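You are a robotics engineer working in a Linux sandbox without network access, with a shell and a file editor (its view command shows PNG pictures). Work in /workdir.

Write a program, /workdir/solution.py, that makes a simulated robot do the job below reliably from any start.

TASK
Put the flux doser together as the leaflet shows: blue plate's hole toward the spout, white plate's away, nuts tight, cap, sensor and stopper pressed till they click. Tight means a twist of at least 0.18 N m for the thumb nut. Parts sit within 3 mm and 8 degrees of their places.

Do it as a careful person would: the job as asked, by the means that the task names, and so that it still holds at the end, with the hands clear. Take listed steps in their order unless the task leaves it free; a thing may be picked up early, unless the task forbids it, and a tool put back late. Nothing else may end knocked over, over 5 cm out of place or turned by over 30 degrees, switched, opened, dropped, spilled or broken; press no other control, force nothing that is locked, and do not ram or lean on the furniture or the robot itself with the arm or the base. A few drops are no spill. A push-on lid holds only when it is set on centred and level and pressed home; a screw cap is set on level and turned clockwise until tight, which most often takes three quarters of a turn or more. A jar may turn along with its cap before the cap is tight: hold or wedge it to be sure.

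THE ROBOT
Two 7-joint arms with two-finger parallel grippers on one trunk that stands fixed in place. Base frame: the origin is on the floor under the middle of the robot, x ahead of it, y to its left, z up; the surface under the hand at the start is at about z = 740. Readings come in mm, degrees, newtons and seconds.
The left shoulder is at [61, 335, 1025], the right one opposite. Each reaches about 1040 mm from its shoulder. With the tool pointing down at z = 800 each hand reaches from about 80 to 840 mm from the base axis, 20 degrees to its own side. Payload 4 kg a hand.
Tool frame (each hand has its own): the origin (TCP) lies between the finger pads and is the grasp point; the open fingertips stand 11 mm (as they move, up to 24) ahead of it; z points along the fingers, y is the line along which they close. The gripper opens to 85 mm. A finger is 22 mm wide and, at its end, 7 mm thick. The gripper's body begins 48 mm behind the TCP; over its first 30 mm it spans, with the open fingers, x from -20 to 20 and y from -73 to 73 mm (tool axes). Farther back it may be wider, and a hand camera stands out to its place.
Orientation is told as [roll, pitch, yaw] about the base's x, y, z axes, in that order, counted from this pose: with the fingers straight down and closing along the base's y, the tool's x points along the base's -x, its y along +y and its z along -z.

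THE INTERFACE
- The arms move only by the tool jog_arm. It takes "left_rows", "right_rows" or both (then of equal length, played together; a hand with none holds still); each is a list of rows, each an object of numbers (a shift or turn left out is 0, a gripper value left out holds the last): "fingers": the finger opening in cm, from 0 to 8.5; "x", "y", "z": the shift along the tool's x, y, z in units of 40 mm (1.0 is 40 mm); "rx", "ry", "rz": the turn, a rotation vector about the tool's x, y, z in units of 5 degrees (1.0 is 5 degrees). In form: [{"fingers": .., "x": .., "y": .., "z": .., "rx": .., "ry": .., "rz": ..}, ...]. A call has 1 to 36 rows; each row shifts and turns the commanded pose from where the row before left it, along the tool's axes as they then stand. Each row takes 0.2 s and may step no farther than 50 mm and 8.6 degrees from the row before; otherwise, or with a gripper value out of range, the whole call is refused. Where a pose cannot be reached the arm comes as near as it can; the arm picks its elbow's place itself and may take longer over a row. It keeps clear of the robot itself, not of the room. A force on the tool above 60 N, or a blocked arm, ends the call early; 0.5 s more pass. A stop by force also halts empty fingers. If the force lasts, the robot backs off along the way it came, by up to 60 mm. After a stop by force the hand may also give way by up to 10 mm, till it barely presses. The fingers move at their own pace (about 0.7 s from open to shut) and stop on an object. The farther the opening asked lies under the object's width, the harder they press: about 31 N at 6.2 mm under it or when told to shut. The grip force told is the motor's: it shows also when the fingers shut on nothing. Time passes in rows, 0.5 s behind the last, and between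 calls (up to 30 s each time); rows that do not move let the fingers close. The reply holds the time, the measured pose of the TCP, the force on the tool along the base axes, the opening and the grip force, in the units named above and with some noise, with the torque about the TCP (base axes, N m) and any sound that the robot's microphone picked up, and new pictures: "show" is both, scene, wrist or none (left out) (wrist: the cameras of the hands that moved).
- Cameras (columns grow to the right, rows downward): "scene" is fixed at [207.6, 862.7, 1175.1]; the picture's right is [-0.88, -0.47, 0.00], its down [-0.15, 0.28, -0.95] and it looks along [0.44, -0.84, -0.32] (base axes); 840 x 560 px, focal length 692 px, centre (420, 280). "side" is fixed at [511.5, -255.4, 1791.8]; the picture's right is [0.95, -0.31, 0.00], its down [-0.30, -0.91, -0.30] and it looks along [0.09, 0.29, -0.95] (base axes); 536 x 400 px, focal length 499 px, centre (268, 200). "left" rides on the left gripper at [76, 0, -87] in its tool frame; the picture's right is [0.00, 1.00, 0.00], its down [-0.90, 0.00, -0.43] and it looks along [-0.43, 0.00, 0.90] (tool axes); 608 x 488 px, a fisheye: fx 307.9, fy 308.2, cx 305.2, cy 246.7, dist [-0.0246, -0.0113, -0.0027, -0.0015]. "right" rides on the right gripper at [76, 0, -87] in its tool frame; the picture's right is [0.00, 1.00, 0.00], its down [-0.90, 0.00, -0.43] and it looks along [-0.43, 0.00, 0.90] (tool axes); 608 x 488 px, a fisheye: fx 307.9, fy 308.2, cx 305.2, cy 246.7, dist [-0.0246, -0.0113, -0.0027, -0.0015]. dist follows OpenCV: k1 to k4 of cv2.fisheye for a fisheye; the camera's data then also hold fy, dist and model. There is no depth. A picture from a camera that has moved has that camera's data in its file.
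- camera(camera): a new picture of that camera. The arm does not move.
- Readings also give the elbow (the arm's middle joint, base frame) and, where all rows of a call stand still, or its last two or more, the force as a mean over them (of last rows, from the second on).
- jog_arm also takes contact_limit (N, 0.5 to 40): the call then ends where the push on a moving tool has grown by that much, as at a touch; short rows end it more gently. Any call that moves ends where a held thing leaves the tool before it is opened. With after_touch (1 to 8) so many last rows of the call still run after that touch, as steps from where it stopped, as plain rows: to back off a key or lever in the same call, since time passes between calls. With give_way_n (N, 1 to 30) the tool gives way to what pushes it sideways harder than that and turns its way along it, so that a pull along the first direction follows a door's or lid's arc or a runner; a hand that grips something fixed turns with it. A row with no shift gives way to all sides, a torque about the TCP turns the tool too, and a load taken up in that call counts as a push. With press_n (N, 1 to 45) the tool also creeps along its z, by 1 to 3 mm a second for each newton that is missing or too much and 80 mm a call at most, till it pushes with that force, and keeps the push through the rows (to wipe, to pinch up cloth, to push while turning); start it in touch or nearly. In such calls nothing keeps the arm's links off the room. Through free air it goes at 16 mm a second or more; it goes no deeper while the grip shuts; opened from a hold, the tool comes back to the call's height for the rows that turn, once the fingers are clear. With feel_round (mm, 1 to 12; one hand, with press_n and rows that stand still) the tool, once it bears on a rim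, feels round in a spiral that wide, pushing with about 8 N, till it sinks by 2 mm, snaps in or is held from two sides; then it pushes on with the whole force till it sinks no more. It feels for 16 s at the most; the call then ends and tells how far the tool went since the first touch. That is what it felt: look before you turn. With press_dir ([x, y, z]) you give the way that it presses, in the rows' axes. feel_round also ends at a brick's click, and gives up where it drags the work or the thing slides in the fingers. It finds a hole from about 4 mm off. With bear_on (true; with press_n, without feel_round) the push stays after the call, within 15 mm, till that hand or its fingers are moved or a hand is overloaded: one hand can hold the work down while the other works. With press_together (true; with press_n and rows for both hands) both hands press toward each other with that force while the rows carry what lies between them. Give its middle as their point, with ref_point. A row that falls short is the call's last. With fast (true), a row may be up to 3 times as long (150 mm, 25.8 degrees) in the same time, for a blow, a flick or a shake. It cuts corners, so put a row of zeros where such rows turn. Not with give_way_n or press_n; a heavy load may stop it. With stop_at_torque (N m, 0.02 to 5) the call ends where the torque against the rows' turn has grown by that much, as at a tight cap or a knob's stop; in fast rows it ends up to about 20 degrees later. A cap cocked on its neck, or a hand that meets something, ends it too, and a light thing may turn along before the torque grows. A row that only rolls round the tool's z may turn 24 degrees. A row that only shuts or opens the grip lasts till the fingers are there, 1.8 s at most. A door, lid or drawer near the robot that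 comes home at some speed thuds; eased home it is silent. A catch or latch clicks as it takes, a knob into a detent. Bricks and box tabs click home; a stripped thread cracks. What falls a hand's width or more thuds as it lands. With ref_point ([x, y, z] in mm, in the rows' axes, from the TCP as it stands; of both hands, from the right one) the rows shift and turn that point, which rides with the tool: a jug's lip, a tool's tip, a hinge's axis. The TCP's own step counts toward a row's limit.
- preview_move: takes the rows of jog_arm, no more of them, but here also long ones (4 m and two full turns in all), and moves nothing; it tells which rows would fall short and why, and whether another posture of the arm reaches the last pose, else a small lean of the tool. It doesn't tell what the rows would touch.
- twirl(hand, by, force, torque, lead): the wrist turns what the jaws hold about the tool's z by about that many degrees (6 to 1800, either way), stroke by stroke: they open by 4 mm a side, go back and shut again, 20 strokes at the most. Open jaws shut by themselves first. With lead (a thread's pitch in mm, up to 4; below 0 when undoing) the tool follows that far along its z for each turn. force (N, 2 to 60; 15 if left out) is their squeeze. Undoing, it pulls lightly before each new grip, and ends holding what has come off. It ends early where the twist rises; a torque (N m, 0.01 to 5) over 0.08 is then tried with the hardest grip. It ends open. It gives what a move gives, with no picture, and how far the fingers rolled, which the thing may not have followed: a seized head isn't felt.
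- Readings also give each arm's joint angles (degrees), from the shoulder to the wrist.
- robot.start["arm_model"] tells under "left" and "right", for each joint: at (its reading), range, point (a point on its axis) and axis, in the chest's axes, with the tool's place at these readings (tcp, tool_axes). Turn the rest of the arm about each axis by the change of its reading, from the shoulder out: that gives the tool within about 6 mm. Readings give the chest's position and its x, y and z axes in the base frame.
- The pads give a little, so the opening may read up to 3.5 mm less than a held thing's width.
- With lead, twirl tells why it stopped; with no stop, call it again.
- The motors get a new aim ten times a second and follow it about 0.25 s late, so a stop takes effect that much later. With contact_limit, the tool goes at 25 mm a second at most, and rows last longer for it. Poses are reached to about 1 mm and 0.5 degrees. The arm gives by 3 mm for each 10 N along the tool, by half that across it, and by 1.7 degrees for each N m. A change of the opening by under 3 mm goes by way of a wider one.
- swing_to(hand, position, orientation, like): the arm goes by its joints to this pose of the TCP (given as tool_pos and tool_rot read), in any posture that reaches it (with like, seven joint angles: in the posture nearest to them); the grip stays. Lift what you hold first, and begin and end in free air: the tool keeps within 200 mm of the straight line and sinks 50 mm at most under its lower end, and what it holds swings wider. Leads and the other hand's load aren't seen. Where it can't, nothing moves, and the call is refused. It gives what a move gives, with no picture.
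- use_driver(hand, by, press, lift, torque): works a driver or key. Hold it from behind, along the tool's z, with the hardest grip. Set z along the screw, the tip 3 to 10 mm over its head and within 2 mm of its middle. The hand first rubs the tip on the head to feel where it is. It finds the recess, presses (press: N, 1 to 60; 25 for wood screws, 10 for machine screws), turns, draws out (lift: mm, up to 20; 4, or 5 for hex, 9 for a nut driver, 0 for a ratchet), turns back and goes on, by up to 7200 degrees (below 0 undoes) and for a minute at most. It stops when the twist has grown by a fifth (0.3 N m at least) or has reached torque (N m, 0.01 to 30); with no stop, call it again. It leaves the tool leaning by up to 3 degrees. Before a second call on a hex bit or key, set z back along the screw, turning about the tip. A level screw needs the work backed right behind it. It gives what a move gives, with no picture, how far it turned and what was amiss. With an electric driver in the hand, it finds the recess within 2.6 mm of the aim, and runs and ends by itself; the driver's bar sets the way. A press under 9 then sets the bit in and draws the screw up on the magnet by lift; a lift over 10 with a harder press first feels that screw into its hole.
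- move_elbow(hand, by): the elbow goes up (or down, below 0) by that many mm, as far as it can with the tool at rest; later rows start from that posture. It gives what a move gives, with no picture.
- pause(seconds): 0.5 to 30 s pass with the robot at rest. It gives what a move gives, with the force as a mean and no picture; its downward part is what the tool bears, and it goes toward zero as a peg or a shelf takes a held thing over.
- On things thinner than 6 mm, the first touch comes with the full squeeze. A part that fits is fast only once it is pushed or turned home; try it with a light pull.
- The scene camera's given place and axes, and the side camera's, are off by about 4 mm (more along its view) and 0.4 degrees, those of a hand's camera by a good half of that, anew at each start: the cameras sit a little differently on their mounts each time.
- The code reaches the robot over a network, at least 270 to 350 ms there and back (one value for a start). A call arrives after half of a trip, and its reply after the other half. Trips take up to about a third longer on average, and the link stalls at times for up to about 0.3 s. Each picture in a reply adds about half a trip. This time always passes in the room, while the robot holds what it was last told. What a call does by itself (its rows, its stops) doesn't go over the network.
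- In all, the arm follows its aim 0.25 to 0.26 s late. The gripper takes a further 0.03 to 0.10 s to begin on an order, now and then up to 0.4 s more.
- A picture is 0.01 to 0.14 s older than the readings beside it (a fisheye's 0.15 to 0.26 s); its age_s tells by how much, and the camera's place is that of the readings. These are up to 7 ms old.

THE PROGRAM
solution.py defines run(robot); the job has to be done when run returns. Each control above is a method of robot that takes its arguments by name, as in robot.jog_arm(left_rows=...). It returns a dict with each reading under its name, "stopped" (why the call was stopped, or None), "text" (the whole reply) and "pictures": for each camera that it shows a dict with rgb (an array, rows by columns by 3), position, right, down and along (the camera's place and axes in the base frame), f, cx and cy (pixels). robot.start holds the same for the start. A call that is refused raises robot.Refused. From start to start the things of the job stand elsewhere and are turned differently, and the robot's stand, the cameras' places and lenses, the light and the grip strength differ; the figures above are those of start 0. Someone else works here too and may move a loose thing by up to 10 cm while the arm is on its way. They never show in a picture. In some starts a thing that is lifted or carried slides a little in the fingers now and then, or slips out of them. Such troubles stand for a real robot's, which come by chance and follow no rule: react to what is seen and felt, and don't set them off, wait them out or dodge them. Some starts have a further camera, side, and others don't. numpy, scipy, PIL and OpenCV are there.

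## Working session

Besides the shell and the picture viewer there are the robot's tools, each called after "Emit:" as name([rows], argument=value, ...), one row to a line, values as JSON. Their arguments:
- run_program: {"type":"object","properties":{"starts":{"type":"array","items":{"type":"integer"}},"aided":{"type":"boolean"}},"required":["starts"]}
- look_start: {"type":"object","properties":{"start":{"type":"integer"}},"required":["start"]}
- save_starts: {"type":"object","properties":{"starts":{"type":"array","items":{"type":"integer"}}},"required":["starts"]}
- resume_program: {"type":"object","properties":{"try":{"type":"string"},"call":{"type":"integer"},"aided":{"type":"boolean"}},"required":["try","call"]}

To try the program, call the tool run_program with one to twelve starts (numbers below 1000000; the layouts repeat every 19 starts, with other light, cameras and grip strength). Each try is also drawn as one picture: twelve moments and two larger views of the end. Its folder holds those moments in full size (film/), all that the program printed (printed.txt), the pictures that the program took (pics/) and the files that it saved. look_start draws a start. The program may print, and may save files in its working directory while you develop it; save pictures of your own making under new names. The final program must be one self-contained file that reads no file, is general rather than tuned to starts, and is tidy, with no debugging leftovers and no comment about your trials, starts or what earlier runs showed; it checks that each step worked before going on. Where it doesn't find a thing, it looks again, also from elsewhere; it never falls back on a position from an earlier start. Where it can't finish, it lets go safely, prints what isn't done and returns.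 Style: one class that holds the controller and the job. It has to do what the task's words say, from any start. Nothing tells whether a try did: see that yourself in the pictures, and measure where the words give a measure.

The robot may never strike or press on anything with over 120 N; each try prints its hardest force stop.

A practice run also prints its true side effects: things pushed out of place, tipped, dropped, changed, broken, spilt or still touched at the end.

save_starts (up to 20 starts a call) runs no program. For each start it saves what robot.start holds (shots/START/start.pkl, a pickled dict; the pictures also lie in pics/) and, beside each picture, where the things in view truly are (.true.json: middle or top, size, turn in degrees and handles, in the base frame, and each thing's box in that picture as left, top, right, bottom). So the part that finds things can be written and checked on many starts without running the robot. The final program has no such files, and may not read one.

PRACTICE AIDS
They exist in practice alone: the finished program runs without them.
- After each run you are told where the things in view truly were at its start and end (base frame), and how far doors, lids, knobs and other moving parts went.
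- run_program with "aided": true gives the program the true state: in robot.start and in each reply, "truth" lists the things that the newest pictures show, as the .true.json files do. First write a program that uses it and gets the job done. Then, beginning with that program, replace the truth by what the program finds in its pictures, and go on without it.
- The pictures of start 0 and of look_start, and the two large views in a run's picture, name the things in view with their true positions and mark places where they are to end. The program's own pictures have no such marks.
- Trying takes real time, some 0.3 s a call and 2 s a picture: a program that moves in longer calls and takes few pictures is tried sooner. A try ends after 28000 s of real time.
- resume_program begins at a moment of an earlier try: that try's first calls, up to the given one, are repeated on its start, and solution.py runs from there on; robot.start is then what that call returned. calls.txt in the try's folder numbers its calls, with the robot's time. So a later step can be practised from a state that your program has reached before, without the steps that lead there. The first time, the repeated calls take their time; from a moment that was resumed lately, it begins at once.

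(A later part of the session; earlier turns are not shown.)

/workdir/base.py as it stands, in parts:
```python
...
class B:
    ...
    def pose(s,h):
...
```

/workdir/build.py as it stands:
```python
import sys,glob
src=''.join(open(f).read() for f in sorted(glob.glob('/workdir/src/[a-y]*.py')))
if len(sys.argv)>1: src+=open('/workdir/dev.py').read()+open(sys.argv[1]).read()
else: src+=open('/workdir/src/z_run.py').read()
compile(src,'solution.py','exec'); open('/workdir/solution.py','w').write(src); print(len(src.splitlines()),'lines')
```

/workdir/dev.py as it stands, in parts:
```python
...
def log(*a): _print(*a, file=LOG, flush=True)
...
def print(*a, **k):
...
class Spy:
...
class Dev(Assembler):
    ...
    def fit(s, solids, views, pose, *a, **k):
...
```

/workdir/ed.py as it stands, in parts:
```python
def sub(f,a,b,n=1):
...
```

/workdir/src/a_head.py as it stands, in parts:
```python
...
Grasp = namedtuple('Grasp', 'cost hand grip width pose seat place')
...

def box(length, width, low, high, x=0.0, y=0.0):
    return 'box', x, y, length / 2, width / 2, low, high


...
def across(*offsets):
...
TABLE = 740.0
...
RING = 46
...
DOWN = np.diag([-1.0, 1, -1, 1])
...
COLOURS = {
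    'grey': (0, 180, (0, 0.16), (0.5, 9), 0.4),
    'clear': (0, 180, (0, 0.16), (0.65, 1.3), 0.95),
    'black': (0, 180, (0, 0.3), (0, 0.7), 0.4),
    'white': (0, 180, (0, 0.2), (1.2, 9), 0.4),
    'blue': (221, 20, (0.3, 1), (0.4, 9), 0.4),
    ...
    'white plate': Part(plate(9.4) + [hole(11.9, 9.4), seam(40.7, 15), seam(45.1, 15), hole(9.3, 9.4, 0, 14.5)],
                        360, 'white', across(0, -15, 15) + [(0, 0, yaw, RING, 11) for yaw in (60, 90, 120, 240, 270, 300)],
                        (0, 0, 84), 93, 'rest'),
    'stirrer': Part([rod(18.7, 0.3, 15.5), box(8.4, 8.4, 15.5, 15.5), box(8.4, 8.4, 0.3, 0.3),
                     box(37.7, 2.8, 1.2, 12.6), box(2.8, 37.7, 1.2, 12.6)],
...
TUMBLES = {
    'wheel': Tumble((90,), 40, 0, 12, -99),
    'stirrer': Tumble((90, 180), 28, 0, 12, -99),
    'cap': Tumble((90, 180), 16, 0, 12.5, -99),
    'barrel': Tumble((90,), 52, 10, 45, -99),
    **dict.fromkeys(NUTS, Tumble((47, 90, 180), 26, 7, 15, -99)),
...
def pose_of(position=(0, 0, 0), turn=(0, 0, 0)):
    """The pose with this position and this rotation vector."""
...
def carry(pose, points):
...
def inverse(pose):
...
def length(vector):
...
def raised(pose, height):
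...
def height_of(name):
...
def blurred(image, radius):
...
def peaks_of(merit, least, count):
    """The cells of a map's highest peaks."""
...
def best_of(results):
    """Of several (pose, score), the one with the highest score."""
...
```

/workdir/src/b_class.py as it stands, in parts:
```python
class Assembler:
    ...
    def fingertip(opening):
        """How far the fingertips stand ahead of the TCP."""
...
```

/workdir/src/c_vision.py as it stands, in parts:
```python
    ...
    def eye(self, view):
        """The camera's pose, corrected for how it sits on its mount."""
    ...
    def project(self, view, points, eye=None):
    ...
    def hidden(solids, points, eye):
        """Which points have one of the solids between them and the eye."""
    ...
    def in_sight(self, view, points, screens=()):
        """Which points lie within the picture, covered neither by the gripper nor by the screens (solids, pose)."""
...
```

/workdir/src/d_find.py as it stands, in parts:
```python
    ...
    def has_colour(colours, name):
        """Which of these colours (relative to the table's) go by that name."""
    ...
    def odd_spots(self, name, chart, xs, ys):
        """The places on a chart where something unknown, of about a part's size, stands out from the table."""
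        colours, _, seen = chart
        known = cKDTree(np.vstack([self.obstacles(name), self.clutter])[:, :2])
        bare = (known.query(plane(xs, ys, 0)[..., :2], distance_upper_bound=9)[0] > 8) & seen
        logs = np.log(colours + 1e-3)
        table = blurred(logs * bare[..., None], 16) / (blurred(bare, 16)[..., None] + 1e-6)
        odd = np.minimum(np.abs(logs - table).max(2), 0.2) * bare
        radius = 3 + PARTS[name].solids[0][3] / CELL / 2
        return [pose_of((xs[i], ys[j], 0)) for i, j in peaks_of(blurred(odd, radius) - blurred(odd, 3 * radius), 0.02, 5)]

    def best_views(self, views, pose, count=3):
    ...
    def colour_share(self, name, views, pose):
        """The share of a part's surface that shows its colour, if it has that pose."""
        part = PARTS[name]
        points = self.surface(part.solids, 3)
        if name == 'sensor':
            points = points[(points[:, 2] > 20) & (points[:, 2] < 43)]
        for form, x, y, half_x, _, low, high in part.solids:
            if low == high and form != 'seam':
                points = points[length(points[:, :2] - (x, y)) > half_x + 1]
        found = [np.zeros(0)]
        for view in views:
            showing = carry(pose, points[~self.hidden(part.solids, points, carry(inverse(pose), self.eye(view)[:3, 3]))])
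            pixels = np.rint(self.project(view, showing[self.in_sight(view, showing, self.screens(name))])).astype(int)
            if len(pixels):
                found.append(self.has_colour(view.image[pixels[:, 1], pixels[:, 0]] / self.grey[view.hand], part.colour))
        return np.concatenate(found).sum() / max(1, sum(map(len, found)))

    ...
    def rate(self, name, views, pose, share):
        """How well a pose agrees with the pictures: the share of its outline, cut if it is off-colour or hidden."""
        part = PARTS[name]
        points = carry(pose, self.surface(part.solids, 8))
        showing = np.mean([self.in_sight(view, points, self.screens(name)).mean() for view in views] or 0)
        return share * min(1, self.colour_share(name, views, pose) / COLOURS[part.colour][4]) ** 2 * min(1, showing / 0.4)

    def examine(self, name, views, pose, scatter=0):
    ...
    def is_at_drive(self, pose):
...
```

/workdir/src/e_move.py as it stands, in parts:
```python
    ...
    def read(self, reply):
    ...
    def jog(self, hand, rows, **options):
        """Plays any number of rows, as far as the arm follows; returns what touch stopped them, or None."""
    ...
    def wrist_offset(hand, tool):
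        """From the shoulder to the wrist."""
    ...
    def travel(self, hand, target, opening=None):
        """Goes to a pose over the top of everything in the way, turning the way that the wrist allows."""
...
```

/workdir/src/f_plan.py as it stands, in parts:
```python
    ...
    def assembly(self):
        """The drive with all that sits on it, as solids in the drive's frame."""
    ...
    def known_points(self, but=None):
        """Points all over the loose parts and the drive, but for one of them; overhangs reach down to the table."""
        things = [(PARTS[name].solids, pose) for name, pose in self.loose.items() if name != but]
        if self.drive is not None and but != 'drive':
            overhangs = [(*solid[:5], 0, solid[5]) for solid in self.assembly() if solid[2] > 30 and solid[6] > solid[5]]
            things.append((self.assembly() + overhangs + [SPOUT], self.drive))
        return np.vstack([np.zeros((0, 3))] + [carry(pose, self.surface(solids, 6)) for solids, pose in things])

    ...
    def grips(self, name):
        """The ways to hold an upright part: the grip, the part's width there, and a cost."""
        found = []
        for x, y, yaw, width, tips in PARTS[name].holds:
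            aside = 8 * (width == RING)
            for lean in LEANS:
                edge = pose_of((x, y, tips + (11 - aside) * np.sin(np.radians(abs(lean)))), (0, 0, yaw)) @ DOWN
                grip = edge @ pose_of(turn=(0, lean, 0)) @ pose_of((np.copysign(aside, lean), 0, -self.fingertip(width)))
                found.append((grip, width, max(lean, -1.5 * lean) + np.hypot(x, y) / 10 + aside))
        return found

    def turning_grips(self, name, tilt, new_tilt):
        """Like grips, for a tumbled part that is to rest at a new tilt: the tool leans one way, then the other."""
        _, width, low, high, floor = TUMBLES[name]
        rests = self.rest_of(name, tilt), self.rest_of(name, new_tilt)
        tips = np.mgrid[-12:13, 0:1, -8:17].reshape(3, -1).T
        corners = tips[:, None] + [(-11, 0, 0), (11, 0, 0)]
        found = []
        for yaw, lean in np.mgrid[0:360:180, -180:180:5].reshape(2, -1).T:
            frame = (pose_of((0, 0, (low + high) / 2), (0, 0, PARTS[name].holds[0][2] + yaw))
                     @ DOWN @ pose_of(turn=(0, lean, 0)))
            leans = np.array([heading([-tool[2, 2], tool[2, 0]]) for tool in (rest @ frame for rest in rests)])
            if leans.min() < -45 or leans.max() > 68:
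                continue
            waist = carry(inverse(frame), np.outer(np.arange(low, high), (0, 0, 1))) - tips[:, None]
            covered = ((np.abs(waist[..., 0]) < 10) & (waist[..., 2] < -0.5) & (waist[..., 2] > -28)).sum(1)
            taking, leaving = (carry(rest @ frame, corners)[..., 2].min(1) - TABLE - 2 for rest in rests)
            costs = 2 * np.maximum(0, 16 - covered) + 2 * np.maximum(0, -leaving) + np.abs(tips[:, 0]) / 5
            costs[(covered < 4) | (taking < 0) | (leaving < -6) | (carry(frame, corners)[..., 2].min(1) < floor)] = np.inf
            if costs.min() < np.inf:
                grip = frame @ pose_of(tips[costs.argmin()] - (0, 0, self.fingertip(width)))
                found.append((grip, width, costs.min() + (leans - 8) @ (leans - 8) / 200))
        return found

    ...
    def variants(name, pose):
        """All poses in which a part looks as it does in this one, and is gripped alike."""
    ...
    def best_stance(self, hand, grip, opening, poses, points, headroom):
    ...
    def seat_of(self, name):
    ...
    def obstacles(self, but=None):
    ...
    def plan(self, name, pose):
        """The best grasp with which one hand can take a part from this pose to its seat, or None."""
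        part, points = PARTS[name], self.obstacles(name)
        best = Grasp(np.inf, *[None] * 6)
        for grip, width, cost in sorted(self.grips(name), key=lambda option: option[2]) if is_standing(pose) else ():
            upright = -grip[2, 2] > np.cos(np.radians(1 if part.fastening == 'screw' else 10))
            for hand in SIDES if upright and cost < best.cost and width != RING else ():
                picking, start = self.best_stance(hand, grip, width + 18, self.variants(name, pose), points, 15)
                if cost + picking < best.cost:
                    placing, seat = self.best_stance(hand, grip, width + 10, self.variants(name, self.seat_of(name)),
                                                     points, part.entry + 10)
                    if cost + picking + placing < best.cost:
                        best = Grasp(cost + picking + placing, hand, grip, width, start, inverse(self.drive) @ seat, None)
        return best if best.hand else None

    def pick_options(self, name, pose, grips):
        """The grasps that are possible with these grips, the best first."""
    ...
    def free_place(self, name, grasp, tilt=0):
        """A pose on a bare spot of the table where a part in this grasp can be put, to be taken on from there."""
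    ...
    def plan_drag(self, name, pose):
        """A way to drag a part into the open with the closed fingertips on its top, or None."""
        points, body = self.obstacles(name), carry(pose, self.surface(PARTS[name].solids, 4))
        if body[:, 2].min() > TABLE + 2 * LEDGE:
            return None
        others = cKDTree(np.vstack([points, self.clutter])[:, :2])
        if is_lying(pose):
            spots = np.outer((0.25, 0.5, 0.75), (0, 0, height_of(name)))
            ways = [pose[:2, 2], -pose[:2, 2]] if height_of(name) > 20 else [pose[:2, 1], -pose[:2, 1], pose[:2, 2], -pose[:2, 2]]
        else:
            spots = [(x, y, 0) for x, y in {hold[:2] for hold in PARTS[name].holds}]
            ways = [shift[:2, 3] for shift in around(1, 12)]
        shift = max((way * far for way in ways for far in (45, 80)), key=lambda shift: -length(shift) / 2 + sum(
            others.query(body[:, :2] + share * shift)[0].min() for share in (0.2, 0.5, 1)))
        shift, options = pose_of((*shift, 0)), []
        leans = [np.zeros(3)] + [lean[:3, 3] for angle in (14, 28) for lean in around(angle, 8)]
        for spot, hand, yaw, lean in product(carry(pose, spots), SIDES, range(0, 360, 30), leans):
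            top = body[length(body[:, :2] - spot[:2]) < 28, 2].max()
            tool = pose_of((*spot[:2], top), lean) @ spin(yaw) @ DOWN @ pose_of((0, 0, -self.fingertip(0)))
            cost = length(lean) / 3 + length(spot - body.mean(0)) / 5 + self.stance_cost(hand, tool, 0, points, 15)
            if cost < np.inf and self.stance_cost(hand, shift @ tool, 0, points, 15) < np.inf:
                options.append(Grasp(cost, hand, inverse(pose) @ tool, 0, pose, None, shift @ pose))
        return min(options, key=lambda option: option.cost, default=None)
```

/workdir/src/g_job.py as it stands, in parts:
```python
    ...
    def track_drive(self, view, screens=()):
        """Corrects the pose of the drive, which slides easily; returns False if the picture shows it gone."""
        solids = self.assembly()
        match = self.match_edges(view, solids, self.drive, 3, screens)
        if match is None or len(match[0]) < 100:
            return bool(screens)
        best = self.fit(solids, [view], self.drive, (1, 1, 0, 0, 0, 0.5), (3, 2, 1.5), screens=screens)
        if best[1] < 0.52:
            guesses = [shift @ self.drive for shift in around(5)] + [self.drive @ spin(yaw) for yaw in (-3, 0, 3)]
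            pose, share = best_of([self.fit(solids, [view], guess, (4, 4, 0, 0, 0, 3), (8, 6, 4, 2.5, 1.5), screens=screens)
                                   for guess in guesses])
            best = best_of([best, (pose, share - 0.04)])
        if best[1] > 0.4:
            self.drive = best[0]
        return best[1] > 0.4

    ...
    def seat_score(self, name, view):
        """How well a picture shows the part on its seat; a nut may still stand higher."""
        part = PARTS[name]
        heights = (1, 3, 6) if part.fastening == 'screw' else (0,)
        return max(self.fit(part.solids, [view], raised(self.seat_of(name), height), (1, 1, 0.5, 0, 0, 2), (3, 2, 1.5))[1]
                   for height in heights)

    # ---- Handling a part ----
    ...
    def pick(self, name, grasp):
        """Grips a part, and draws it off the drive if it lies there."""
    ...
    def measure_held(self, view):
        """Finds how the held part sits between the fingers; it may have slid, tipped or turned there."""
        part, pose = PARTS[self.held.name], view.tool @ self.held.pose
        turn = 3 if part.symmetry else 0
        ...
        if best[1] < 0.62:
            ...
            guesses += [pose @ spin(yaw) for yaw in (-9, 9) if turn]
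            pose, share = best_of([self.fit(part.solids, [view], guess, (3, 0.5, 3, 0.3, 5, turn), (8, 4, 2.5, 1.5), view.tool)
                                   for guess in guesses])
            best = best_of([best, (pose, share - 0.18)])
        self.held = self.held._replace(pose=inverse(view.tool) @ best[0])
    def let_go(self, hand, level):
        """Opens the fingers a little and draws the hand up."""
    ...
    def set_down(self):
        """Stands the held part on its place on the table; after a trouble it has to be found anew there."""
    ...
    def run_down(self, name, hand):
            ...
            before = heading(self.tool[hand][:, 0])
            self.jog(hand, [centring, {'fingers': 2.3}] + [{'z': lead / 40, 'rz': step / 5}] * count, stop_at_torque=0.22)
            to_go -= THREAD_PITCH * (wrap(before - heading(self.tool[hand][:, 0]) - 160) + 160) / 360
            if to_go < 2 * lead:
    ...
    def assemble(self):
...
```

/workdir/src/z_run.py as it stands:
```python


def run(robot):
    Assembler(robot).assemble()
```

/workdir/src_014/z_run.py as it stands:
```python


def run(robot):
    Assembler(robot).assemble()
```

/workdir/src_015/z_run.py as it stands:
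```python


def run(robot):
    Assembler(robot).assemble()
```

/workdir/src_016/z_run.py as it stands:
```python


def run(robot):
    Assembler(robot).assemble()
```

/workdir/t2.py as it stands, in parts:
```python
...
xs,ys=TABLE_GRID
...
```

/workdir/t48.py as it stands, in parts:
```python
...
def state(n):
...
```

```bash
cd /workdir && export OMP_NUM_THREADS=1 OPENBLAS_NUM_THREADS=1 && python3 - <<'E'
from ed import sub
sub('a_head.py',"""                        360, 'white', across(0, -15, 15) + [(0, 0, yaw, RING, 11) for yaw in (60, 90, 120, 240, 270, 300)],
""","""                        360, 'white',
                        crosswise(0, -15, 15) + [(0, 0, yaw, RING, 11) for yaw in (60, 90, 120, 240, 270, 300)],
""")
s=open('src/a_head.py').read().replace('across(','crosswise('); open('src/a_head.py','w').write(s)
sub('a_head.py',"""                   360, 'green', crosswise(-31, 31) + [(0, 44, yaw, 32, 2) for yaw in (90, 270)], (0, 0, 149), 28, 'rest'),
""","""                   360, 'green', crosswise(-31, 31) + [(0, 44, yaw, 32, 2) for yaw in (90, 270)],
                   (0, 0, 149), 28, 'rest'),
""")
sub('a_head.py',"""def box(length, width, low, high, x=0.0, y=0.0):
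    return 'box', x, y, length / 2, width / 2, low, high""","""def box(size_x, size_y, low, high, x=0.0, y=0.0):
    return 'box', x, y, size_x / 2, size_y / 2, low, high""")
sub('d_find.py',"""        return [pose_of((xs[i], ys[j], 0)) for i, j in peaks_of(blurred(odd, radius) - blurred(odd, 3 * radius), 0.02, 5)]
""","""        merit = blurred(odd, radius) - blurred(odd, 3 * radius)
        return [pose_of((xs[i], ys[j], 0)) for i, j in peaks_of(merit, 0.02, 5)]
""")
sub('d_find.py',"""            showing = carry(pose, points[~self.hidden(part.solids, points, carry(inverse(pose), self.eye(view)[:3, 3]))])
            pixels = np.rint(self.project(view, showing[self.in_sight(view, showing, self.screens(name))])).astype(int)
            if len(pixels):
                found.append(self.has_colour(view.image[pixels[:, 1], pixels[:, 0]] / self.grey[view.hand], part.colour))
""","""            showing = points[self.in_sight(view, points, [(part.solids, pose), *self.screens(name)])]
            columns, rows = np.rint(self.project(view, showing)).astype(int).T
            if len(showing):
                found.append(self.has_colour(view.image[rows, columns] / self.grey[view.hand], part.colour))
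""")
sub('d_find.py',"        found = [np.zeros(0)]\n","        points, found = carry(pose, points), [np.zeros(0)]\n")
sub('d_find.py',"""        return share * min(1, self.colour_share(name, views, pose) / COLOURS[part.colour][4]) ** 2 * min(1, showing / 0.4)
""","""        coloured = self.colour_share(name, views, pose) / COLOURS[part.colour][4]
        return share * min(1, coloured) ** 2 * min(1, showing / 0.4)
""")
sub('f_plan.py',"""            overhangs = [(*solid[:5], 0, solid[5]) for solid in self.assembly() if solid[2] > 30 and solid[6] > solid[5]]
""","""            overhangs = [(form, x, y, *halves, 0, low) for form, x, y, *halves, low, high in self.assembly()
                         if y > 30 and high > low]
""")
sub('f_plan.py',"""                grip = edge @ pose_of(turn=(0, lean, 0)) @ pose_of((np.copysign(aside, lean), 0, -self.fingertip(width)))
                found.append((grip, width, max(lean, -1.5 * lean) + np.hypot(x, y) / 10 + aside))
""","""                back = pose_of((np.copysign(aside, lean), 0, -self.fingertip(width)))
                cost = max(lean, -1.5 * lean) + np.hypot(x, y) / 10 + aside
                found.append((edge @ pose_of(turn=(0, lean, 0)) @ back, width, cost))
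""")
sub('f_plan.py',"""            costs[(covered < 4) | (taking < 0) | (leaving < -6) | (carry(frame, corners)[..., 2].min(1) < floor)] = np.inf
""","""            too_low = carry(frame, corners)[..., 2].min(1) < floor
            costs[(covered < 4) | (taking < 0) | (leaving < -6) | too_low] = np.inf
""")
sub('f_plan.py',"""                    if cost + picking + placing < best.cost:
                        best = Grasp(cost + picking + placing, hand, grip, width, start, inverse(self.drive) @ seat, None)
""","""                    total = cost + picking + placing
                    if total < best.cost:
                        best = Grasp(total, hand, grip, width, start, inverse(self.drive) @ seat, None)
""")
sub('f_plan.py',"""            ways = [pose[:2, 2], -pose[:2, 2]] if height_of(name) > 20 else [pose[:2, 1], -pose[:2, 1], pose[:2, 2], -pose[:2, 2]]
""","""            ways = [side * pose[:2, axis] for axis in ((2,) if height_of(name) > 20 else (1, 2)) for side in (1, -1)]
""")
sub('g_job.py',"""            pose, share = best_of([self.fit(solids, [view], guess, (4, 4, 0, 0, 0, 3), (8, 6, 4, 2.5, 1.5), screens=screens)
                                   for guess in guesses])
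""","""            pose, share = best_of([self.fit(solids, [view], guess, (4, 4, 0, 0, 0, 3), (8, 6, 4, 2.5, 1.5),
                                            screens=screens) for guess in guesses])
""")
sub('g_job.py',"""        heights = (1, 3, 6) if part.fastening == 'screw' else (0,)
        return max(self.fit(part.solids, [view], raised(self.seat_of(name), height), (1, 1, 0.5, 0, 0, 2), (3, 2, 1.5))[1]
                   for height in heights)
""","""        poses = [raised(self.seat_of(name), height) for height in ((1, 3, 6) if part.fastening == 'screw' else (0,))]
        return max(self.fit(part.solids, [view], pose, (1, 1, 0.5, 0, 0, 2), (3, 2, 1.5))[1] for pose in poses)
""")
sub('g_job.py',"""            pose, share = best_of([self.fit(part.solids, [view], guess, (3, 0.5, 3, 0.3, 5, turn), (8, 4, 2.5, 1.5), view.tool)
                                   for guess in guesses])
""","""            pose, share = best_of([self.fit(part.solids, [view], guess, (3, 0.5, 3, 0.3, 5, turn), (8, 4, 2.5, 1.5),
                                            view.tool) for guess in guesses])
""")
sub('g_job.py',"""            self.jog(hand, [centring, {'fingers': 2.3}] + [{'z': lead / 40, 'rz': step / 5}] * count, stop_at_torque=0.22)
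""","""            stroke = [{'z': lead / 40, 'rz': step / 5}] * count
            self.jog(hand, [centring, {'fingers': 2.3}, *stroke], stop_at_torque=0.22)
""")
E
cat > x6.py <<'E'
class Stress(Dev):
    def forget(s, name, place):
        s.loose.pop(name, None); s.trail = [place]; s.handled = True
    def lay(s, name):
        for g in s.pick_options(name, s.loose[name], s.turning_grips(name, 0, 90))[:4]:
            place = s.free_place(name, g, 90)
            if place is not None:
                log('######## lay', name); s.pick(name, g._replace(place=place)); s.set_down(); s.forget(name, place)
                raise RuntimeError('test: laid the ' + name)
        log('######## cannot lay', name)
    def heap(s, name):
        g = s.plan(name, s.loose[name])
        if g is None: return
        others = [(k, p) for k, p in s.loose.items() if k not in (name, 'sensor', 'barrel') and not s.is_at_drive(p)
                  and 380 < length(s.wrist_offset(g.hand, pose_of(p[:3, 3]) @ DOWN)[:2]) < 660 and p[0, 3] < 720]
        if not others: return
        k, p = others[s.rng.integers(len(others))]
        log('######## heap', name, 'on', k); s.pick(name, g)
        tool = s.tool[g.hand].copy(); tool[:3, 3] = (*(p[:2, 3] + s.rng.normal(0, 18, 2)), TABLE + 100)
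        s.travel(g.hand, tool); s.let_go(g.hand, TABLE + 150); s.forget(name, tool)
        raise RuntimeError('test: heaped the ' + name)
    def crowd(s, name):
        for g in s.pick_options(name, s.loose[name], s.grips(name))[:2]:
            points = s.obstacles(name)
            for _ in range(20):
                spot = s.drive @ pose_of((s.rng.uniform(-45, 45), s.rng.uniform(78, 100), 0))
                if length(np.vstack([points, s.clutter])[:, :2] - spot[:2, 3]).min() < 22: continue
                cost, place = s.best_stance(g.hand, g.grip, g.width + 18, s.variants(name, spot), points, 60)
                if cost < 15:
                    log('######## crowd', name); s.pick(name, g._replace(place=place)); s.set_down(); return True
        return True
    def install(s, name):
        if name in s.todo and name in s.loose:
            s.todo.remove(name)
            s.lay(name) if name in TUMBLES else s.heap(name)
        return Dev.install(s, name)
    def persist(s, step, attempts=5):
        if getattr(step, 'args', ()) == ('holder',): Dev.persist(s, partial(s.crowd, str(s.rng.choice(['stopper', 'sensor']))), 1)
        return Dev.persist(s, step, attempts)
def run(robot):
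    Spy.cap = 1750
    A = Stress(Spy(robot)); A.rng = np.random.default_rng(int(robot.start['left_tool_pos'][0] * 10 + robot.start['right_tool_pos'][2] * 1000))
    A.todo = ['stirrer', str(A.rng.choice(['blue plate', 'housing', 'white plate', 'holder']))] + ['barrel'] * int(A.rng.random() < .5)
    try: A.assemble()
    except Timeout: print('timeout')
    except Exception: traceback.print_exc(file=sys.stdout)
E
python3 build.py && python3 lint.py; awk 'length>120{print FILENAME":"FNR}' src/*.py; (python3 t2.py 19 21 25 29 33 > o1.txt 2>&1 & python3 t2.py 22 27 31 35 37 > o2.txt 2>&1; wait); cat o1.txt o2.txt; python3 - <<'E'
from t48 import *
for n in (19,24,29,30):
    A=state(n)
    for name in ('stirrer','barrel'):
        o=A.pick_options(name,A.loose[name],A.turning_grips(name,0,90))[:4]
        print(n,name,[round(g.cost) for g in o],o and A.free_place(name,o[0],90) is not None)
E
```

```text
1563 lines
never used __init__
long lines 0
leaf 90 83 19 driv 0.49 e1.1, stir 0.53 e0.6, cap 0.49 e1.2 | blue:RELAY l10 w54 lean8 [440 210], barr:RELAY r17 w52 lean16 [ 725 -225] 35 3
leaf 61 52 21  |  31 2
leaf 73 80 25  | blue:l31, cap:RELAY l18 w16 lean16 [590 105], firs:RELAY r9 w26 lean8 [ 635 -240] 31 6
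leaf 133 138 29 driv 0.49 e0.4, barr 0.54 e0.9 | stir:RELAY l9 w25 lean8 [620  60] 35 3
leaf 53 53 33 barr 0.48 e1.0, sens 0.51 e0.7 | hous:RELAY l15 w54 lean8 [530 255], whit:RELAY l32 w46 lean24 [545 300], hold:RELAY r3 w54 lean0 [ 575 -120], stop:RELAY r3 w16 lean0 [ 590 -105] 32 9
leaf 118 117 22 driv 0.49 e0.9, barr 0.44 e0.3 | whit:RELAY l25 w46 lean16 [725 300] 32 3
leaf 71 69 27 driv 0.45 e0.7 | whit:l29, cap:RELAY l17 w16 lean16 [725 300], seco:RELAY l10 w26 lean8 [725 195] 32 3
leaf 73 84 31 driv 0.53 e1.3 | whee:RELAY l16 w40 lean16 [590 255], whit:RELAY l16 w54 lean8 [725 165], firs:RELAY r16 w26 lean16 [ 545 -150], sens:l28 31 5
leaf 71 71 35  | stir:RELAY l36 w25 lean32 [725 300], firs:RELAY r0 w26 lean0 [ 515 -180] 31 3
leaf 102 103 37  | cap:RELAY l32 w16 lean32 [710 300] 33 3
19 stirrer [44, 44, 45, 45] True
19 barrel [21, 21, 21, 22] True
24 stirrer [40, 40, 42, 43] True
24 barrel [21, 21, 21, 21] True
29 stirrer [44, 44, 44, 45] True
29 barrel [20, 20, 21, 21] True
30 stirrer [39, 41, 42, 43] True
30 barrel [20, 21, 21, 21] True
```

```bash
cd /workdir && cp -r src src_020 && python3 build.py x6.py
```

```text
1706 lines
```

Emit:
run_program(starts=[125,126,127,128,129,130,131,132,133,134], aided=true)

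```text
start 125: the program ran to its end; ended at 1753 s after 510 calls; force stops 0; side effects: none; picture: runs/020_start125/film.png
truly, at the start (base frame, mm): doser drive middle [476.0, -199.0, 829.0], turned -170.0 degrees; outlet plate middle [465.0, 75.0, 745.0], turned 168.0 degrees; pocket wheel middle [607.0, 60.0, 746.0], turned 97.0 degrees; wheel housing middle [666.0, 178.0, 746.0], turned -50.0 degrees; inlet plate middle [654.0, -16.0, 748.0], turned -1.0 degrees; stirrer middle [514.0, 269.0, 748.0], turned -53.0 degrees; barrel middle [503.0, -423.0, 767.0], turned -151.0 degrees; bottle holder middle [435.0, -55.0, 747.0], turned -160.0 degrees; shaft cap middle [769.0, 260.0, 747.0], turned -120.0 degrees; thumb nut middle [610.0, -292.0, 748.0], turned -119.0 degrees; thumb nut middle [608.0, -196.0, 748.0], turned -63.0 degrees; level sensor middle [611.0, -102.0, 769.0], turned -26.0 degrees; dust stopper middle [810.0, -307.0, 755.0], turned -7.0 degrees
truly, at the end (base frame, mm): doser drive middle [476.0, -198.0, 829.0], turned -169.0 degrees; outlet plate middle [475.0, -197.0, 807.0], turned -169.0 degrees; pocket wheel middle [475.0, -198.0, 818.0], turned 101.0 degrees; wheel housing middle [476.0, -198.0, 818.0], turned -169.0 degrees; inlet plate middle [475.0, -197.0, 832.0], turned -169.0 degrees; stirrer middle [475.0, -198.0, 842.0], turned 11.0 degrees; barrel middle [475.0, -197.0, 862.0], turned 172.0 degrees; bottle holder middle [478.0, -213.0, 896.0], turned -170.0 degrees; shaft cap middle [476.0, -198.0, 858.0], turned -129.0 degrees; thumb nut middle [431.0, -206.0, 911.0], turned -118.0 degrees; thumb nut middle [520.0, -190.0, 911.0], turned -155.0 degrees; level sensor middle [483.0, -239.0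, 920.0], turned 0.0 degrees; dust stopper middle [476.0, -197.0, 908.0], turned 34.0 degrees; parts block middle [733.0, -215.0, 749.0], turned -90.0 degrees; mask middle [523.0, 455.0, 748.0], turned -90.0 degrees; mask middle [533.0, 370.0, 748.0], turned -90.0 degrees
Trouble: test: heaped the white plate.
Trouble: the white plate slipped out of the fingers.
Trouble: test: laid the stirrer.
Trouble: the cap slipped out of the fingers.
Trouble: test: laid the barrel.
Trouble: the barrel is nowhere to be seen.
Trouble: the barrel lies differently than it seemed.
Trouble: the stopper slipped out of the fingers.
Trouble: the first nut is not where it was.
timeout

start 126: the program ran to its end; ended at 1419 s after 415 calls; force stops 0; side effects: none; picture: runs/020_start126/film.png
truly, at the start (base frame, mm): doser drive middle [542.0, 69.0, 829.0], turned -177.0 degrees; outlet plate middle [530.0, 215.0, 745.0], turned 56.0 degrees; pocket wheel middle [840.0, 283.0, 746.0], turned -128.0 degrees; wheel housing middle [686.0, 167.0, 746.0], turned 76.0 degrees; inlet plate middle [773.0, 131.0, 748.0], turned -88.0 degrees; stirrer middle [703.0, -87.0, 748.0], turned -118.0 degrees; barrel middle [489.0, -123.0, 767.0], turned -81.0 degrees; bottle holder middle [530.0, -341.0, 747.0], turned 115.0 degrees; shaft cap middle [748.0, 292.0, 747.0], turned -13.0 degrees; thumb nut middle [634.0, -168.0, 748.0], turned -121.0 degrees; thumb nut middle [836.0, -364.0, 748.0], turned 50.0 degrees; level sensor middle [570.0, -20.0, 769.0], turned 152.0 degrees; dust stopper middle [654.0, -262.0, 755.0], turned 89.0 degrees; mask middle [583.0, 370.0, 748.0], turned -90.0 degrees; mask middle [673.0, 365.0, 748.0], turned -90.0 degrees
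truly, at the end (base frame, mm): doser drive middle [541.0, 69.0, 829.0], turned -178.0 degrees; outlet plate middle [542.0, 69.0, 807.0], turned -177.0 degrees; pocket wheel middle [542.0, 69.0, 818.0], turned -178.0 degrees; wheel housing middle [542.0, 69.0, 818.0], turned -177.0 degrees; inlet plate middle [542.0, 69.0, 832.0], turned -177.0 degrees; stirrer middle [541.0, 69.0, 842.0], turned 93.0 degrees; barrel middle [542.0, 69.0, 862.0], turned -149.0 degrees; bottle holder middle [542.0, 54.0, 896.0], turned -178.0 degrees; shaft cap middle [541.0, 69.0, 858.0], turned -40.0 degrees; thumb nut middle [586.0, 71.0, 911.0], turned 173.0 degrees; thumb nut middle [497.0, 68.0, 911.0], turned 62.0 degrees; level sensor middle [544.0, 28.0, 920.0], turned 124.0 degrees; dust stopper middle [542.0, 70.0, 908.0], turned 122.0 degrees; mask middle [573.0, 455.0, 748.0], turned -90.0 degrees; mask middle [583.0, 370.0, 748.0], turned -90.0 degrees; mask middle [663.0, 450.0, 748.0], turned -90.0 degrees
Trouble: test: laid the stirrer.
Trouble: test: laid the barrel.
Trouble: the barrel is not where it was.
The flux doser is assembled.

start 127: the program ran to its end; ended at 1641 s after 441 calls; force stops 0; side effects: none; picture: runs/020_start127/film.png
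truly, at the start (base frame, mm): doser drive middle [635.0, -42.0, 829.0], turned -87.0 degrees; outlet plate middle [429.0, 203.0, 745.0], turned 77.0 degrees; pocket wheel middle [522.0, 19.0, 746.0], turned -79.0 degrees; wheel housing middle [633.0, 149.0, 746.0], turned -144.0 degrees; inlet plate middle [765.0, 147.0, 748.0], turned -90.0 degrees; stirrer middle [624.0, 254.0, 748.0], turned 29.0 degrees; barrel middle [750.0, -390.0, 767.0], turned -41.0 degrees; bottle holder middle [620.0, -261.0, 747.0], turned 85.0 degrees; shaft cap middle [890.0, 294.0, 747.0], turned 131.0 degrees; thumb nut middle [448.0, -366.0, 748.0], turned 19.0 degrees; thumb nut middle [604.0, -390.0, 748.0], turned -5.0 degrees; level sensor middle [782.0, -48.0, 769.0], turned -94.0 degrees; dust stopper middle [713.0, -255.0, 755.0], turned 34.0 degrees
truly, at the end (base frame, mm): doser drive middle [635.0, -42.0, 829.0], turned -87.0 degrees; outlet plate middle [635.0, -41.0, 807.0], turned -86.0 degrees; pocket wheel middle [635.0, -42.0, 818.0], turned -86.0 degrees; wheel housing middle [635.0, -42.0, 818.0], turned 93.0 degrees; inlet plate middle [635.0, -41.0, 832.0], turned -87.0 degrees; stirrer middle [635.0, -41.0, 842.0], turned -176.0 degrees; barrel middle [636.0, -41.0, 862.0], turned 22.0 degrees; bottle holder middle [650.0, -40.0, 896.0], turned -87.0 degrees; shaft cap middle [635.0, -42.0, 858.0], turned 148.0 degrees; thumb nut middle [632.0, 3.0, 911.0], turned -30.0 degrees; thumb nut middle [637.0, -87.0, 911.0], turned -1.0 degrees; level sensor middle [676.0, -39.0, 920.0], turned -91.0 degrees; dust stopper middle [634.0, -41.0, 908.0], turned 105.0 degrees; mask middle [573.0, 455.0, 748.0], turned -90.0 degrees; mask middle [583.0, 370.0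, 748.0], turned -90.0 degrees; mask middle [663.0, 450.0, 748.0], turned -90.0 degrees
Trouble: test: heaped the housing.
Trouble: the fingers missed the stirrer.
Trouble: the stirrer slipped out of the fingers.
The flux doser is assembled.

start 128: the program ran to its end; ended at 1317 s after 390 calls; force stops 0; side effects: none; picture: runs/020_start128/film.png
truly, at the start (base frame, mm): doser drive middle [665.0, 86.0, 829.0], turned -82.0 degrees; outlet plate middle [631.0, 349.0, 745.0], turned 106.0 degrees; pocket wheel middle [415.0, 123.0, 746.0], turned 10.0 degrees; wheel housing middle [806.0, 120.0, 746.0], turned -46.0 degrees; inlet plate middle [875.0, 407.0, 748.0], turned -85.0 degrees; stirrer middle [752.0, 337.0, 748.0], turned -123.0 degrees; barrel middle [582.0, -69.0, 767.0], turned 131.0 degrees; bottle holder middle [719.0, -148.0, 747.0], turned -13.0 degrees; shaft cap middle [716.0, 463.0, 747.0], turned 105.0 degrees; thumb nut middle [425.0, -67.0, 748.0], turned -146.0 degrees; thumb nut middle [536.0, 102.0, 748.0], turned -175.0 degrees; level sensor middle [655.0, 234.0, 769.0], turned -90.0 degrees; dust stopper middle [768.0, -287.0, 755.0], turned -21.0 degrees
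truly, at the end (base frame, mm): doser drive middle [665.0, 86.0, 829.0], turned -82.0 degrees; outlet plate middle [665.0, 86.0, 807.0], turned -81.0 degrees; pocket wheel middle [664.0, 86.0, 818.0], turned 9.0 degrees; wheel housing middle [664.0, 86.0, 818.0], turned 98.0 degrees; inlet plate middle [665.0, 86.0, 832.0], turned -82.0 degrees; stirrer middle [665.0, 86.0, 842.0], turned -172.0 degrees; barrel middle [664.0, 86.0, 862.0], turned -95.0 degrees; bottle holder middle [680.0, 89.0, 896.0], turned -82.0 degrees; shaft cap middle [665.0, 86.0, 858.0], turned -23.0 degrees; thumb nut middle [671.0, 42.0, 911.0], turned -120.0 degrees; thumb nut middle [658.0, 131.0, 911.0], turned 124.0 degrees; level sensor middle [706.0, 93.0, 920.0], turned -97.0 degrees; dust stopper middle [665.0, 87.0, 908.0], turned -28.0 degrees; mask middle [633.0, 520.0, 748.0], turned -90.0 degrees
Trouble: test: laid the stirrer.
Trouble: test: laid the barrel.
Trouble: the barrel slipped out of the fingers.
The flux doser is assembled.

start 129: the program ran to its end; ended at 1752 s after 527 calls; force stops 0; side effects: none; picture: runs/020_start129/film.png
truly, at the start (base frame, mm): doser drive middle [564.0, 94.0, 829.0], turned 92.0 degrees; outlet plate middle [551.0, 252.0, 745.0], turned 87.0 degrees; pocket wheel middle [490.0, 422.0, 746.0], turned -149.0 degrees; wheel housing middle [380.0, 170.0, 746.0], turned 21.0 degrees; inlet plate middle [383.0, 406.0, 748.0], turned 80.0 degrees; stirrer middle [479.0, 257.0, 748.0], turned -128.0 degrees; barrel middle [680.0, 115.0, 767.0], turned 140.0 degrees; bottle holder middle [571.0, -179.0, 747.0], turned 178.0 degrees; shaft cap middle [760.0, 345.0, 747.0], turned -102.0 degrees; thumb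 nut middle [451.0, -115.0, 748.0], turned -35.0 degrees; thumb nut middle [357.0, 50.0, 748.0], turned -86.0 degrees; level sensor middle [648.0, 258.0, 769.0], turned 50.0 degrees; dust stopper middle [428.0, -11.0, 755.0], turned 151.0 degrees; parts block middle [733.0, -65.0, 749.0], turned -90.0 degrees
truly, at the end (base frame, mm): doser drive middle [564.0, 94.0, 829.0], turned 92.0 degrees; outlet plate middle [564.0, 95.0, 807.0], turned 93.0 degrees; pocket wheel middle [564.0, 94.0, 818.0], turned -178.0 degrees; wheel housing middle [564.0, 94.0, 818.0], turned -87.0 degrees; inlet plate middle [563.0, 94.0, 832.0], turned 92.0 degrees; stirrer middle [564.0, 94.0, 842.0], turned -178.0 degrees; barrel middle [564.0, 93.0, 862.0], turned 87.0 degrees; bottle holder middle [549.0, 94.0, 896.0], turned 92.0 degrees; shaft cap middle [564.0, 94.0, 858.0], turned -160.0 degrees; thumb nut middle [562.0, 139.0, 912.0], turned 164.0 degrees; thumb nut middle [369.0, 37.0, 751.0], turned -69.0 degrees; level sensor middle [648.0, 258.0, 769.0], turned 50.0 degrees; dust stopper middle [479.0, 125.0, 755.0], turned 48.0 degrees; parts block middle [733.0, -65.0, 749.0], turned -90.0 degrees
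Trouble: test: laid the stirrer.
Trouble: the stirrer lies differently than it seemed.
Trouble: the stirrer is not where it was.
Trouble: the stirrer is not where it was.
Trouble: the stirrer is nowhere to be seen.
Trouble: the fingers missed the stirrer.
Trouble: the barrel slipped out of the fingers.
Trouble: test: heaped the holder.
Trouble: the first nut is not where it was.
Trouble: the second nut is not where it was.
Trouble: the second nut does not go in.
timeout

start 130: the program ran to its end; ended at 949 s after 286 calls; force stops 0; side effects: none; picture: runs/020_start130/film.png
truly, at the start (base frame, mm): doser drive middle [537.0, 137.0, 829.0], turned 88.0 degrees; outlet plate middle [432.0, -37.0, 745.0], turned 141.0 degrees; pocket wheel middle [480.0, 302.0, 746.0], turned 159.0 degrees; wheel housing middle [658.0, 83.0, 746.0], turned -93.0 degrees; inlet plate middle [754.0, 102.0, 748.0], turned 116.0 degrees; stirrer middle [913.0, 334.0, 748.0], turned -171.0 degrees; barrel middle [699.0, -197.0, 767.0], turned 53.0 degrees; bottle holder middle [599.0, -117.0, 747.0], turned 92.0 degrees; shaft cap middle [795.0, 234.0, 747.0], turned -69.0 degrees; thumb nut middle [746.0, -279.0, 748.0], turned -85.0 degrees; thumb nut middle [666.0, -325.0, 748.0], turned -119.0 degrees; level sensor middle [430.0, -180.0, 769.0], turned -145.0 degrees; dust stopper middle [523.0, -47.0, 755.0], turned -2.0 degrees; parts block middle [783.0, -115.0, 749.0], turned -90.0 degrees
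truly, at the end (base frame, mm): doser drive middle [537.0, 137.0, 829.0], turned 88.0 degrees; outlet plate middle [537.0, 138.0, 807.0], turned 88.0 degrees; pocket wheel middle [536.0, 137.0, 818.0], turned 88.0 degrees; wheel housing middle [536.0, 137.0, 818.0], turned 88.0 degrees; inlet plate middle [536.0, 137.0, 832.0], turned 88.0 degrees; stirrer middle [536.0, 137.0, 842.0], turned 179.0 degrees; barrel middle [536.0, 137.0, 862.0], turned 96.0 degrees; bottle holder middle [521.0, 138.0, 896.0], turned 88.0 degrees; shaft cap middle [537.0, 137.0, 858.0], turned -114.0 degrees; thumb nut middle [535.0, 92.0, 911.0], turned -128.0 degrees; thumb nut middle [538.0, 182.0, 911.0], turned -110.0 degrees; level sensor middle [495.0, 138.0, 920.0], turned 3.0 degrees; dust stopper middle [537.0, 137.0, 908.0], turned -18.0 degrees; mask middle [583.0, 470.0, 748.0], turned -90.0 degrees; mask middle [573.0, 555.0, 748.0], turned -90.0 degrees; mask middle [673.0, 465.0, 748.0], turned -90.0 degrees
Trouble: the fingers missed the housing.
Trouble: the fingers missed the stirrer.
The flux doser is assembled.

start 131: the program ran to its end; ended at 1558 s after 481 calls; force stops 0; side effects: none; picture: runs/020_start131/film.png
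truly, at the start (base frame, mm): doser drive middle [563.0, -27.0, 829.0], turned -110.0 degrees; outlet plate middle [620.0, 150.0, 745.0], turned -50.0 degrees; pocket wheel middle [428.0, 19.0, 746.0], turned -53.0 degrees; wheel housing middle [335.0, 159.0, 746.0], turned 104.0 degrees; inlet plate middle [767.0, 288.0, 748.0], turned 47.0 degrees; stirrer middle [705.0, -31.0, 748.0], turned -34.0 degrees; barrel middle [344.0, -228.0, 767.0], turned 31.0 degrees; bottle holder middle [693.0, -326.0, 747.0], turned 140.0 degrees; shaft cap middle [626.0, 301.0, 747.0], turned 126.0 degrees; thumb nut middle [405.0, -74.0, 748.0], turned 143.0 degrees; thumb nut middle [452.0, -210.0, 748.0], turned -116.0 degrees; level sensor middle [551.0, -165.0, 769.0], turned 35.0 degrees; dust stopper middle [515.0, -388.0, 755.0], turned -43.0 degrees
truly, at the end (base frame, mm): doser drive middle [562.0, -27.0, 829.0], turned -110.0 degrees; outlet plate middle [562.0, -28.0, 807.0], turned -110.0 degrees; pocket wheel middle [562.0, -28.0, 818.0], turned -111.0 degrees; wheel housing middle [562.0, -27.0, 818.0], turned -110.0 degrees; inlet plate middle [562.0, -28.0, 832.0], turned -109.0 degrees; stirrer middle [562.0, -27.0, 842.0], turned -20.0 degrees; barrel middle [562.0, -28.0, 862.0], turned 57.0 degrees; bottle holder middle [577.0, -33.0, 896.0], turned -109.0 degrees; shaft cap middle [562.0, -27.0, 858.0], turned 45.0 degrees; thumb nut middle [547.0, -70.0, 912.0], turned 46.0 degrees; thumb nut middle [500.0, 482.0, 753.0], turned -95.0 degrees; level sensor middle [551.0, -165.0, 769.0], turned 35.0 degrees; dust stopper middle [640.0, -57.0, 755.0], turned -32.0 degrees; mask middle [533.0, 420.0, 748.0], turned -90.0 degrees; mask middle [524.0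, 510.0, 748.0], turned -94.0 degrees; mask middle [623.0, 415.0, 748.0], turned -90.0 degrees
Trouble: test: heaped the housing.
Trouble: the fingers missed the stirrer.
Trouble: the second nut is not where it was.
Trouble: the second nut does not show on its seat.
Trouble: the second nut does not show on its seat.
Trouble: the second nut is nowhere to be seen.
Trouble: the second nut is nowhere to be seen.
Trouble: the second nut is not where it was.
Trouble: the second nut cannot be gripped where it lies.
Not done: mounting the second nut, tightening the nuts, mounting the stopper, mounting the sensor.

start 132: the program ran to its end; ended at 1351 s after 397 calls; force stops 0; side effects: none; picture: runs/020_start132/film.png
truly, at the start (base frame, mm): doser drive middle [563.0, 95.0, 829.0], turned -90.0 degrees; outlet plate middle [537.0, 298.0, 745.0], turned -156.0 degrees; pocket wheel middle [627.0, 421.0, 746.0], turned -167.0 degrees; wheel housing middle [483.0, 403.0, 746.0], turned -8.0 degrees; inlet plate middle [669.0, 273.0, 748.0], turned -74.0 degrees; stirrer middle [682.0, 172.0, 748.0], turned -12.0 degrees; barrel middle [634.0, -214.0, 767.0], turned -141.0 degrees; bottle holder middle [402.0, 90.0, 747.0], turned 147.0 degrees; shaft cap middle [830.0, 341.0, 747.0], turned -86.0 degrees; thumb nut middle [545.0, -141.0, 748.0], turned 67.0 degrees; thumb nut middle [613.0, -47.0, 748.0], turned -161.0 degrees; level sensor middle [675.0, 46.0, 769.0], turned -122.0 degrees; dust stopper middle [744.0, 88.0, 755.0], turned 1.0 degrees; mask middle [533.0, 520.0, 748.0], turned -90.0 degrees; mask middle [623.0, 515.0, 748.0], turned -90.0 degrees
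truly, at the end (base frame, mm): doser drive middle [563.0, 95.0, 829.0], turned -90.0 degrees; outlet plate middle [563.0, 95.0, 807.0], turned -90.0 degrees; pocket wheel middle [562.0, 96.0, 818.0], turned 180.0 degrees; wheel housing middle [563.0, 96.0, 818.0], turned -90.0 degrees; inlet plate middle [562.0, 96.0, 832.0], turned -90.0 degrees; stirrer middle [563.0, 95.0, 842.0], turned 0.0 degrees; barrel middle [562.0, 96.0, 862.0], turned -100.0 degrees; bottle holder middle [578.0, 95.0, 896.0], turned -90.0 degrees; shaft cap middle [563.0, 95.0, 858.0], turned -146.0 degrees; thumb nut middle [563.0, 140.0, 911.0], turned 17.0 degrees; thumb nut middle [563.0, 50.0, 911.0], turned -161.0 degrees; level sensor middle [605.0, 95.0, 920.0], turned -137.0 degrees; dust stopper middle [563.0, 95.0, 908.0], turned -46.0 degrees; mask middle [533.0, 520.0, 748.0], turned -90.0 degrees; mask middle [523.0, 605.0, 748.0], turned -90.0 degrees; mask middle [623.0, 515.0, 748.0], turned -90.0 degrees
Trouble: test: heaped the blue plate.
Trouble: the blue plate lies differently than it seemed.
Trouble: test: laid the stirrer.
Trouble: the stirrer slipped out of the fingers.
Trouble: the cap slipped out of the fingers.
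Trouble: test: laid the barrel.
The flux doser is assembled.

start 133: the program ran to its end; ended at 1246 s after 367 calls; force stops 0; side effects: none; picture: runs/020_start133/film.png
truly, at the start (base frame, mm): doser drive middle [619.0, -35.0, 829.0], turned 101.0 degrees; outlet plate middle [799.0, 396.0, 745.0], turned -27.0 degrees; pocket wheel middle [588.0, 372.0, 746.0], turned -35.0 degrees; wheel housing middle [649.0, 125.0, 746.0], turned 158.0 degrees; inlet plate middle [670.0, 268.0, 748.0], turned -138.0 degrees; stirrer middle [552.0, 292.0, 748.0], turned 84.0 degrees; barrel middle [832.0, -194.0, 767.0], turned -150.0 degrees; bottle holder middle [352.0, -153.0, 747.0], turned 80.0 degrees; shaft cap middle [512.0, 368.0, 747.0], turned 17.0 degrees; thumb nut middle [556.0, 148.0, 748.0], turned -83.0 degrees; thumb nut middle [626.0, -285.0, 748.0], turned -135.0 degrees; level sensor middle [458.0, -65.0, 769.0], turned 21.0 degrees; dust stopper middle [600.0, -174.0, 755.0], turned 46.0 degrees
truly, at the end (base frame, mm): doser drive middle [619.0, -35.0, 829.0], turned 101.0 degrees; outlet plate middle [618.0, -34.0, 807.0], turned 101.0 degrees; pocket wheel middle [619.0, -35.0, 818.0], turned -78.0 degrees; wheel housing middle [619.0, -35.0, 818.0], turned -79.0 degrees; inlet plate middle [618.0, -36.0, 832.0], turned 101.0 degrees; stirrer middle [618.0, -35.0, 842.0], turned 101.0 degrees; barrel middle [619.0, -36.0, 862.0], turned -95.0 degrees; bottle holder middle [604.0, -38.0, 896.0], turned 101.0 degrees; shaft cap middle [619.0, -35.0, 858.0], turned -37.0 degrees; thumb nut middle [627.0, -79.0, 911.0], turned 178.0 degrees; thumb nut middle [610.0, 9.0, 911.0], turned -113.0 degrees; level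 sensor middle [578.0, -43.0, 920.0], turned -88.0 degrees; dust stopper middle [619.0, -35.0, 908.0], turned 102.0 degrees; mask middle [533.0, 520.0, 748.0], turned -90.0 degrees; mask middle [523.0, 605.0, 748.0], turned -90.0 degrees; mask middle [623.0, 515.0, 748.0], turned -90.0 degrees
Trouble: test: heaped the housing.
Trouble: test: laid the stirrer.
Trouble: the stirrer lies differently than it seemed.
Trouble: the cap is not where it was.
The flux doser is assembled.

start 134: the program ran to its end; ended at 1280 s after 363 calls; force stops 0; side effects: none; picture: runs/020_start134/film.png
truly, at the start (base frame, mm): doser drive middle [491.0, -133.0, 829.0], turned 59.0 degrees; outlet plate middle [404.0, 67.0, 745.0], turned 73.0 degrees; pocket wheel middle [490.0, 108.0, 746.0], turned 119.0 degrees; wheel housing middle [831.0, 229.0, 746.0], turned -60.0 degrees; inlet plate middle [701.0, 110.0, 748.0], turned -94.0 degrees; stirrer middle [541.0, 41.0, 748.0], turned -85.0 degrees; barrel middle [429.0, -436.0, 767.0], turned -17.0 degrees; bottle holder middle [695.0, -415.0, 747.0], turned -143.0 degrees; shaft cap middle [676.0, 214.0, 747.0], turned -99.0 degrees; thumb nut middle [633.0, -208.0, 748.0], turned 72.0 degrees; thumb nut middle [347.0, -253.0, 748.0], turned 59.0 degrees; level sensor middle [349.0, -329.0, 769.0], turned 59.0 degrees; dust stopper middle [592.0, 7.0, 755.0], turned -88.0 degrees; mask middle [533.0, 320.0, 748.0], turned -90.0 degrees; mask middle [623.0, 315.0, 748.0], turned -90.0 degrees
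truly, at the end (base frame, mm): doser drive middle [491.0, -133.0, 829.0], turned 60.0 degrees; outlet plate middle [491.0, -133.0, 807.0], turned 60.0 degrees; pocket wheel middle [491.0, -133.0, 818.0], turned 60.0 degrees; wheel housing middle [491.0, -134.0, 818.0], turned -120.0 degrees; inlet plate middle [655.0, 216.0, 767.0], turned -87.0 degrees; stirrer middle [541.0, 41.0, 748.0], turned -85.0 degrees; barrel middle [429.0, -436.0, 767.0], turned -17.0 degrees; bottle holder middle [695.0, -415.0, 747.0], turned -143.0 degrees; shaft cap middle [674.0, 214.0, 747.0], turned -100.0 degrees; thumb nut middle [633.0, -208.0, 748.0], turned 72.0 degrees; thumb nut middle [347.0, -253.0, 748.0], turned 59.0 degrees; level sensor middle [349.0, -329.0, 769.0], turned 59.0 degrees; dust stopper middle [592.0, 7.0, 755.0], turned -88.0 degrees; mask middle [523.0, 405.0, 748.0], turned -90.0 degrees; mask middle [533.0, 320.0, 748.0], turned -90.0 degrees; mask middle [613.0, 400.0, 748.0], turned -90.0 degrees
Trouble: test: heaped the white plate.
Trouble: the white plate does not go in.
Trouble: the white plate does not go in.
Trouble: the white plate does not go in.
Trouble: the white plate does not go in.
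Trouble: the white plate cannot be gripped where it lies.
Trouble: the white plate cannot be gripped where it lies.
Trouble: the right hand was held up on its way.
Trouble: the right hand was held up on its way.
Trouble: the right hand was held up on its way.
Trouble: the right hand was held up on its way.
Trouble: the right hand was held up on its way.
Trouble: the right hand was held up on its way.
Trouble: the right hand was held up on its way.
Trouble: the right hand was held up on its way.
Not done: mounting the white plate, mounting the stirrer, mounting the cap, mounting the barrel, mounting the holder, mounting the first nut, mounting the second nut, tightening the nuts, mounting the stopper, mounting the sensor.
```

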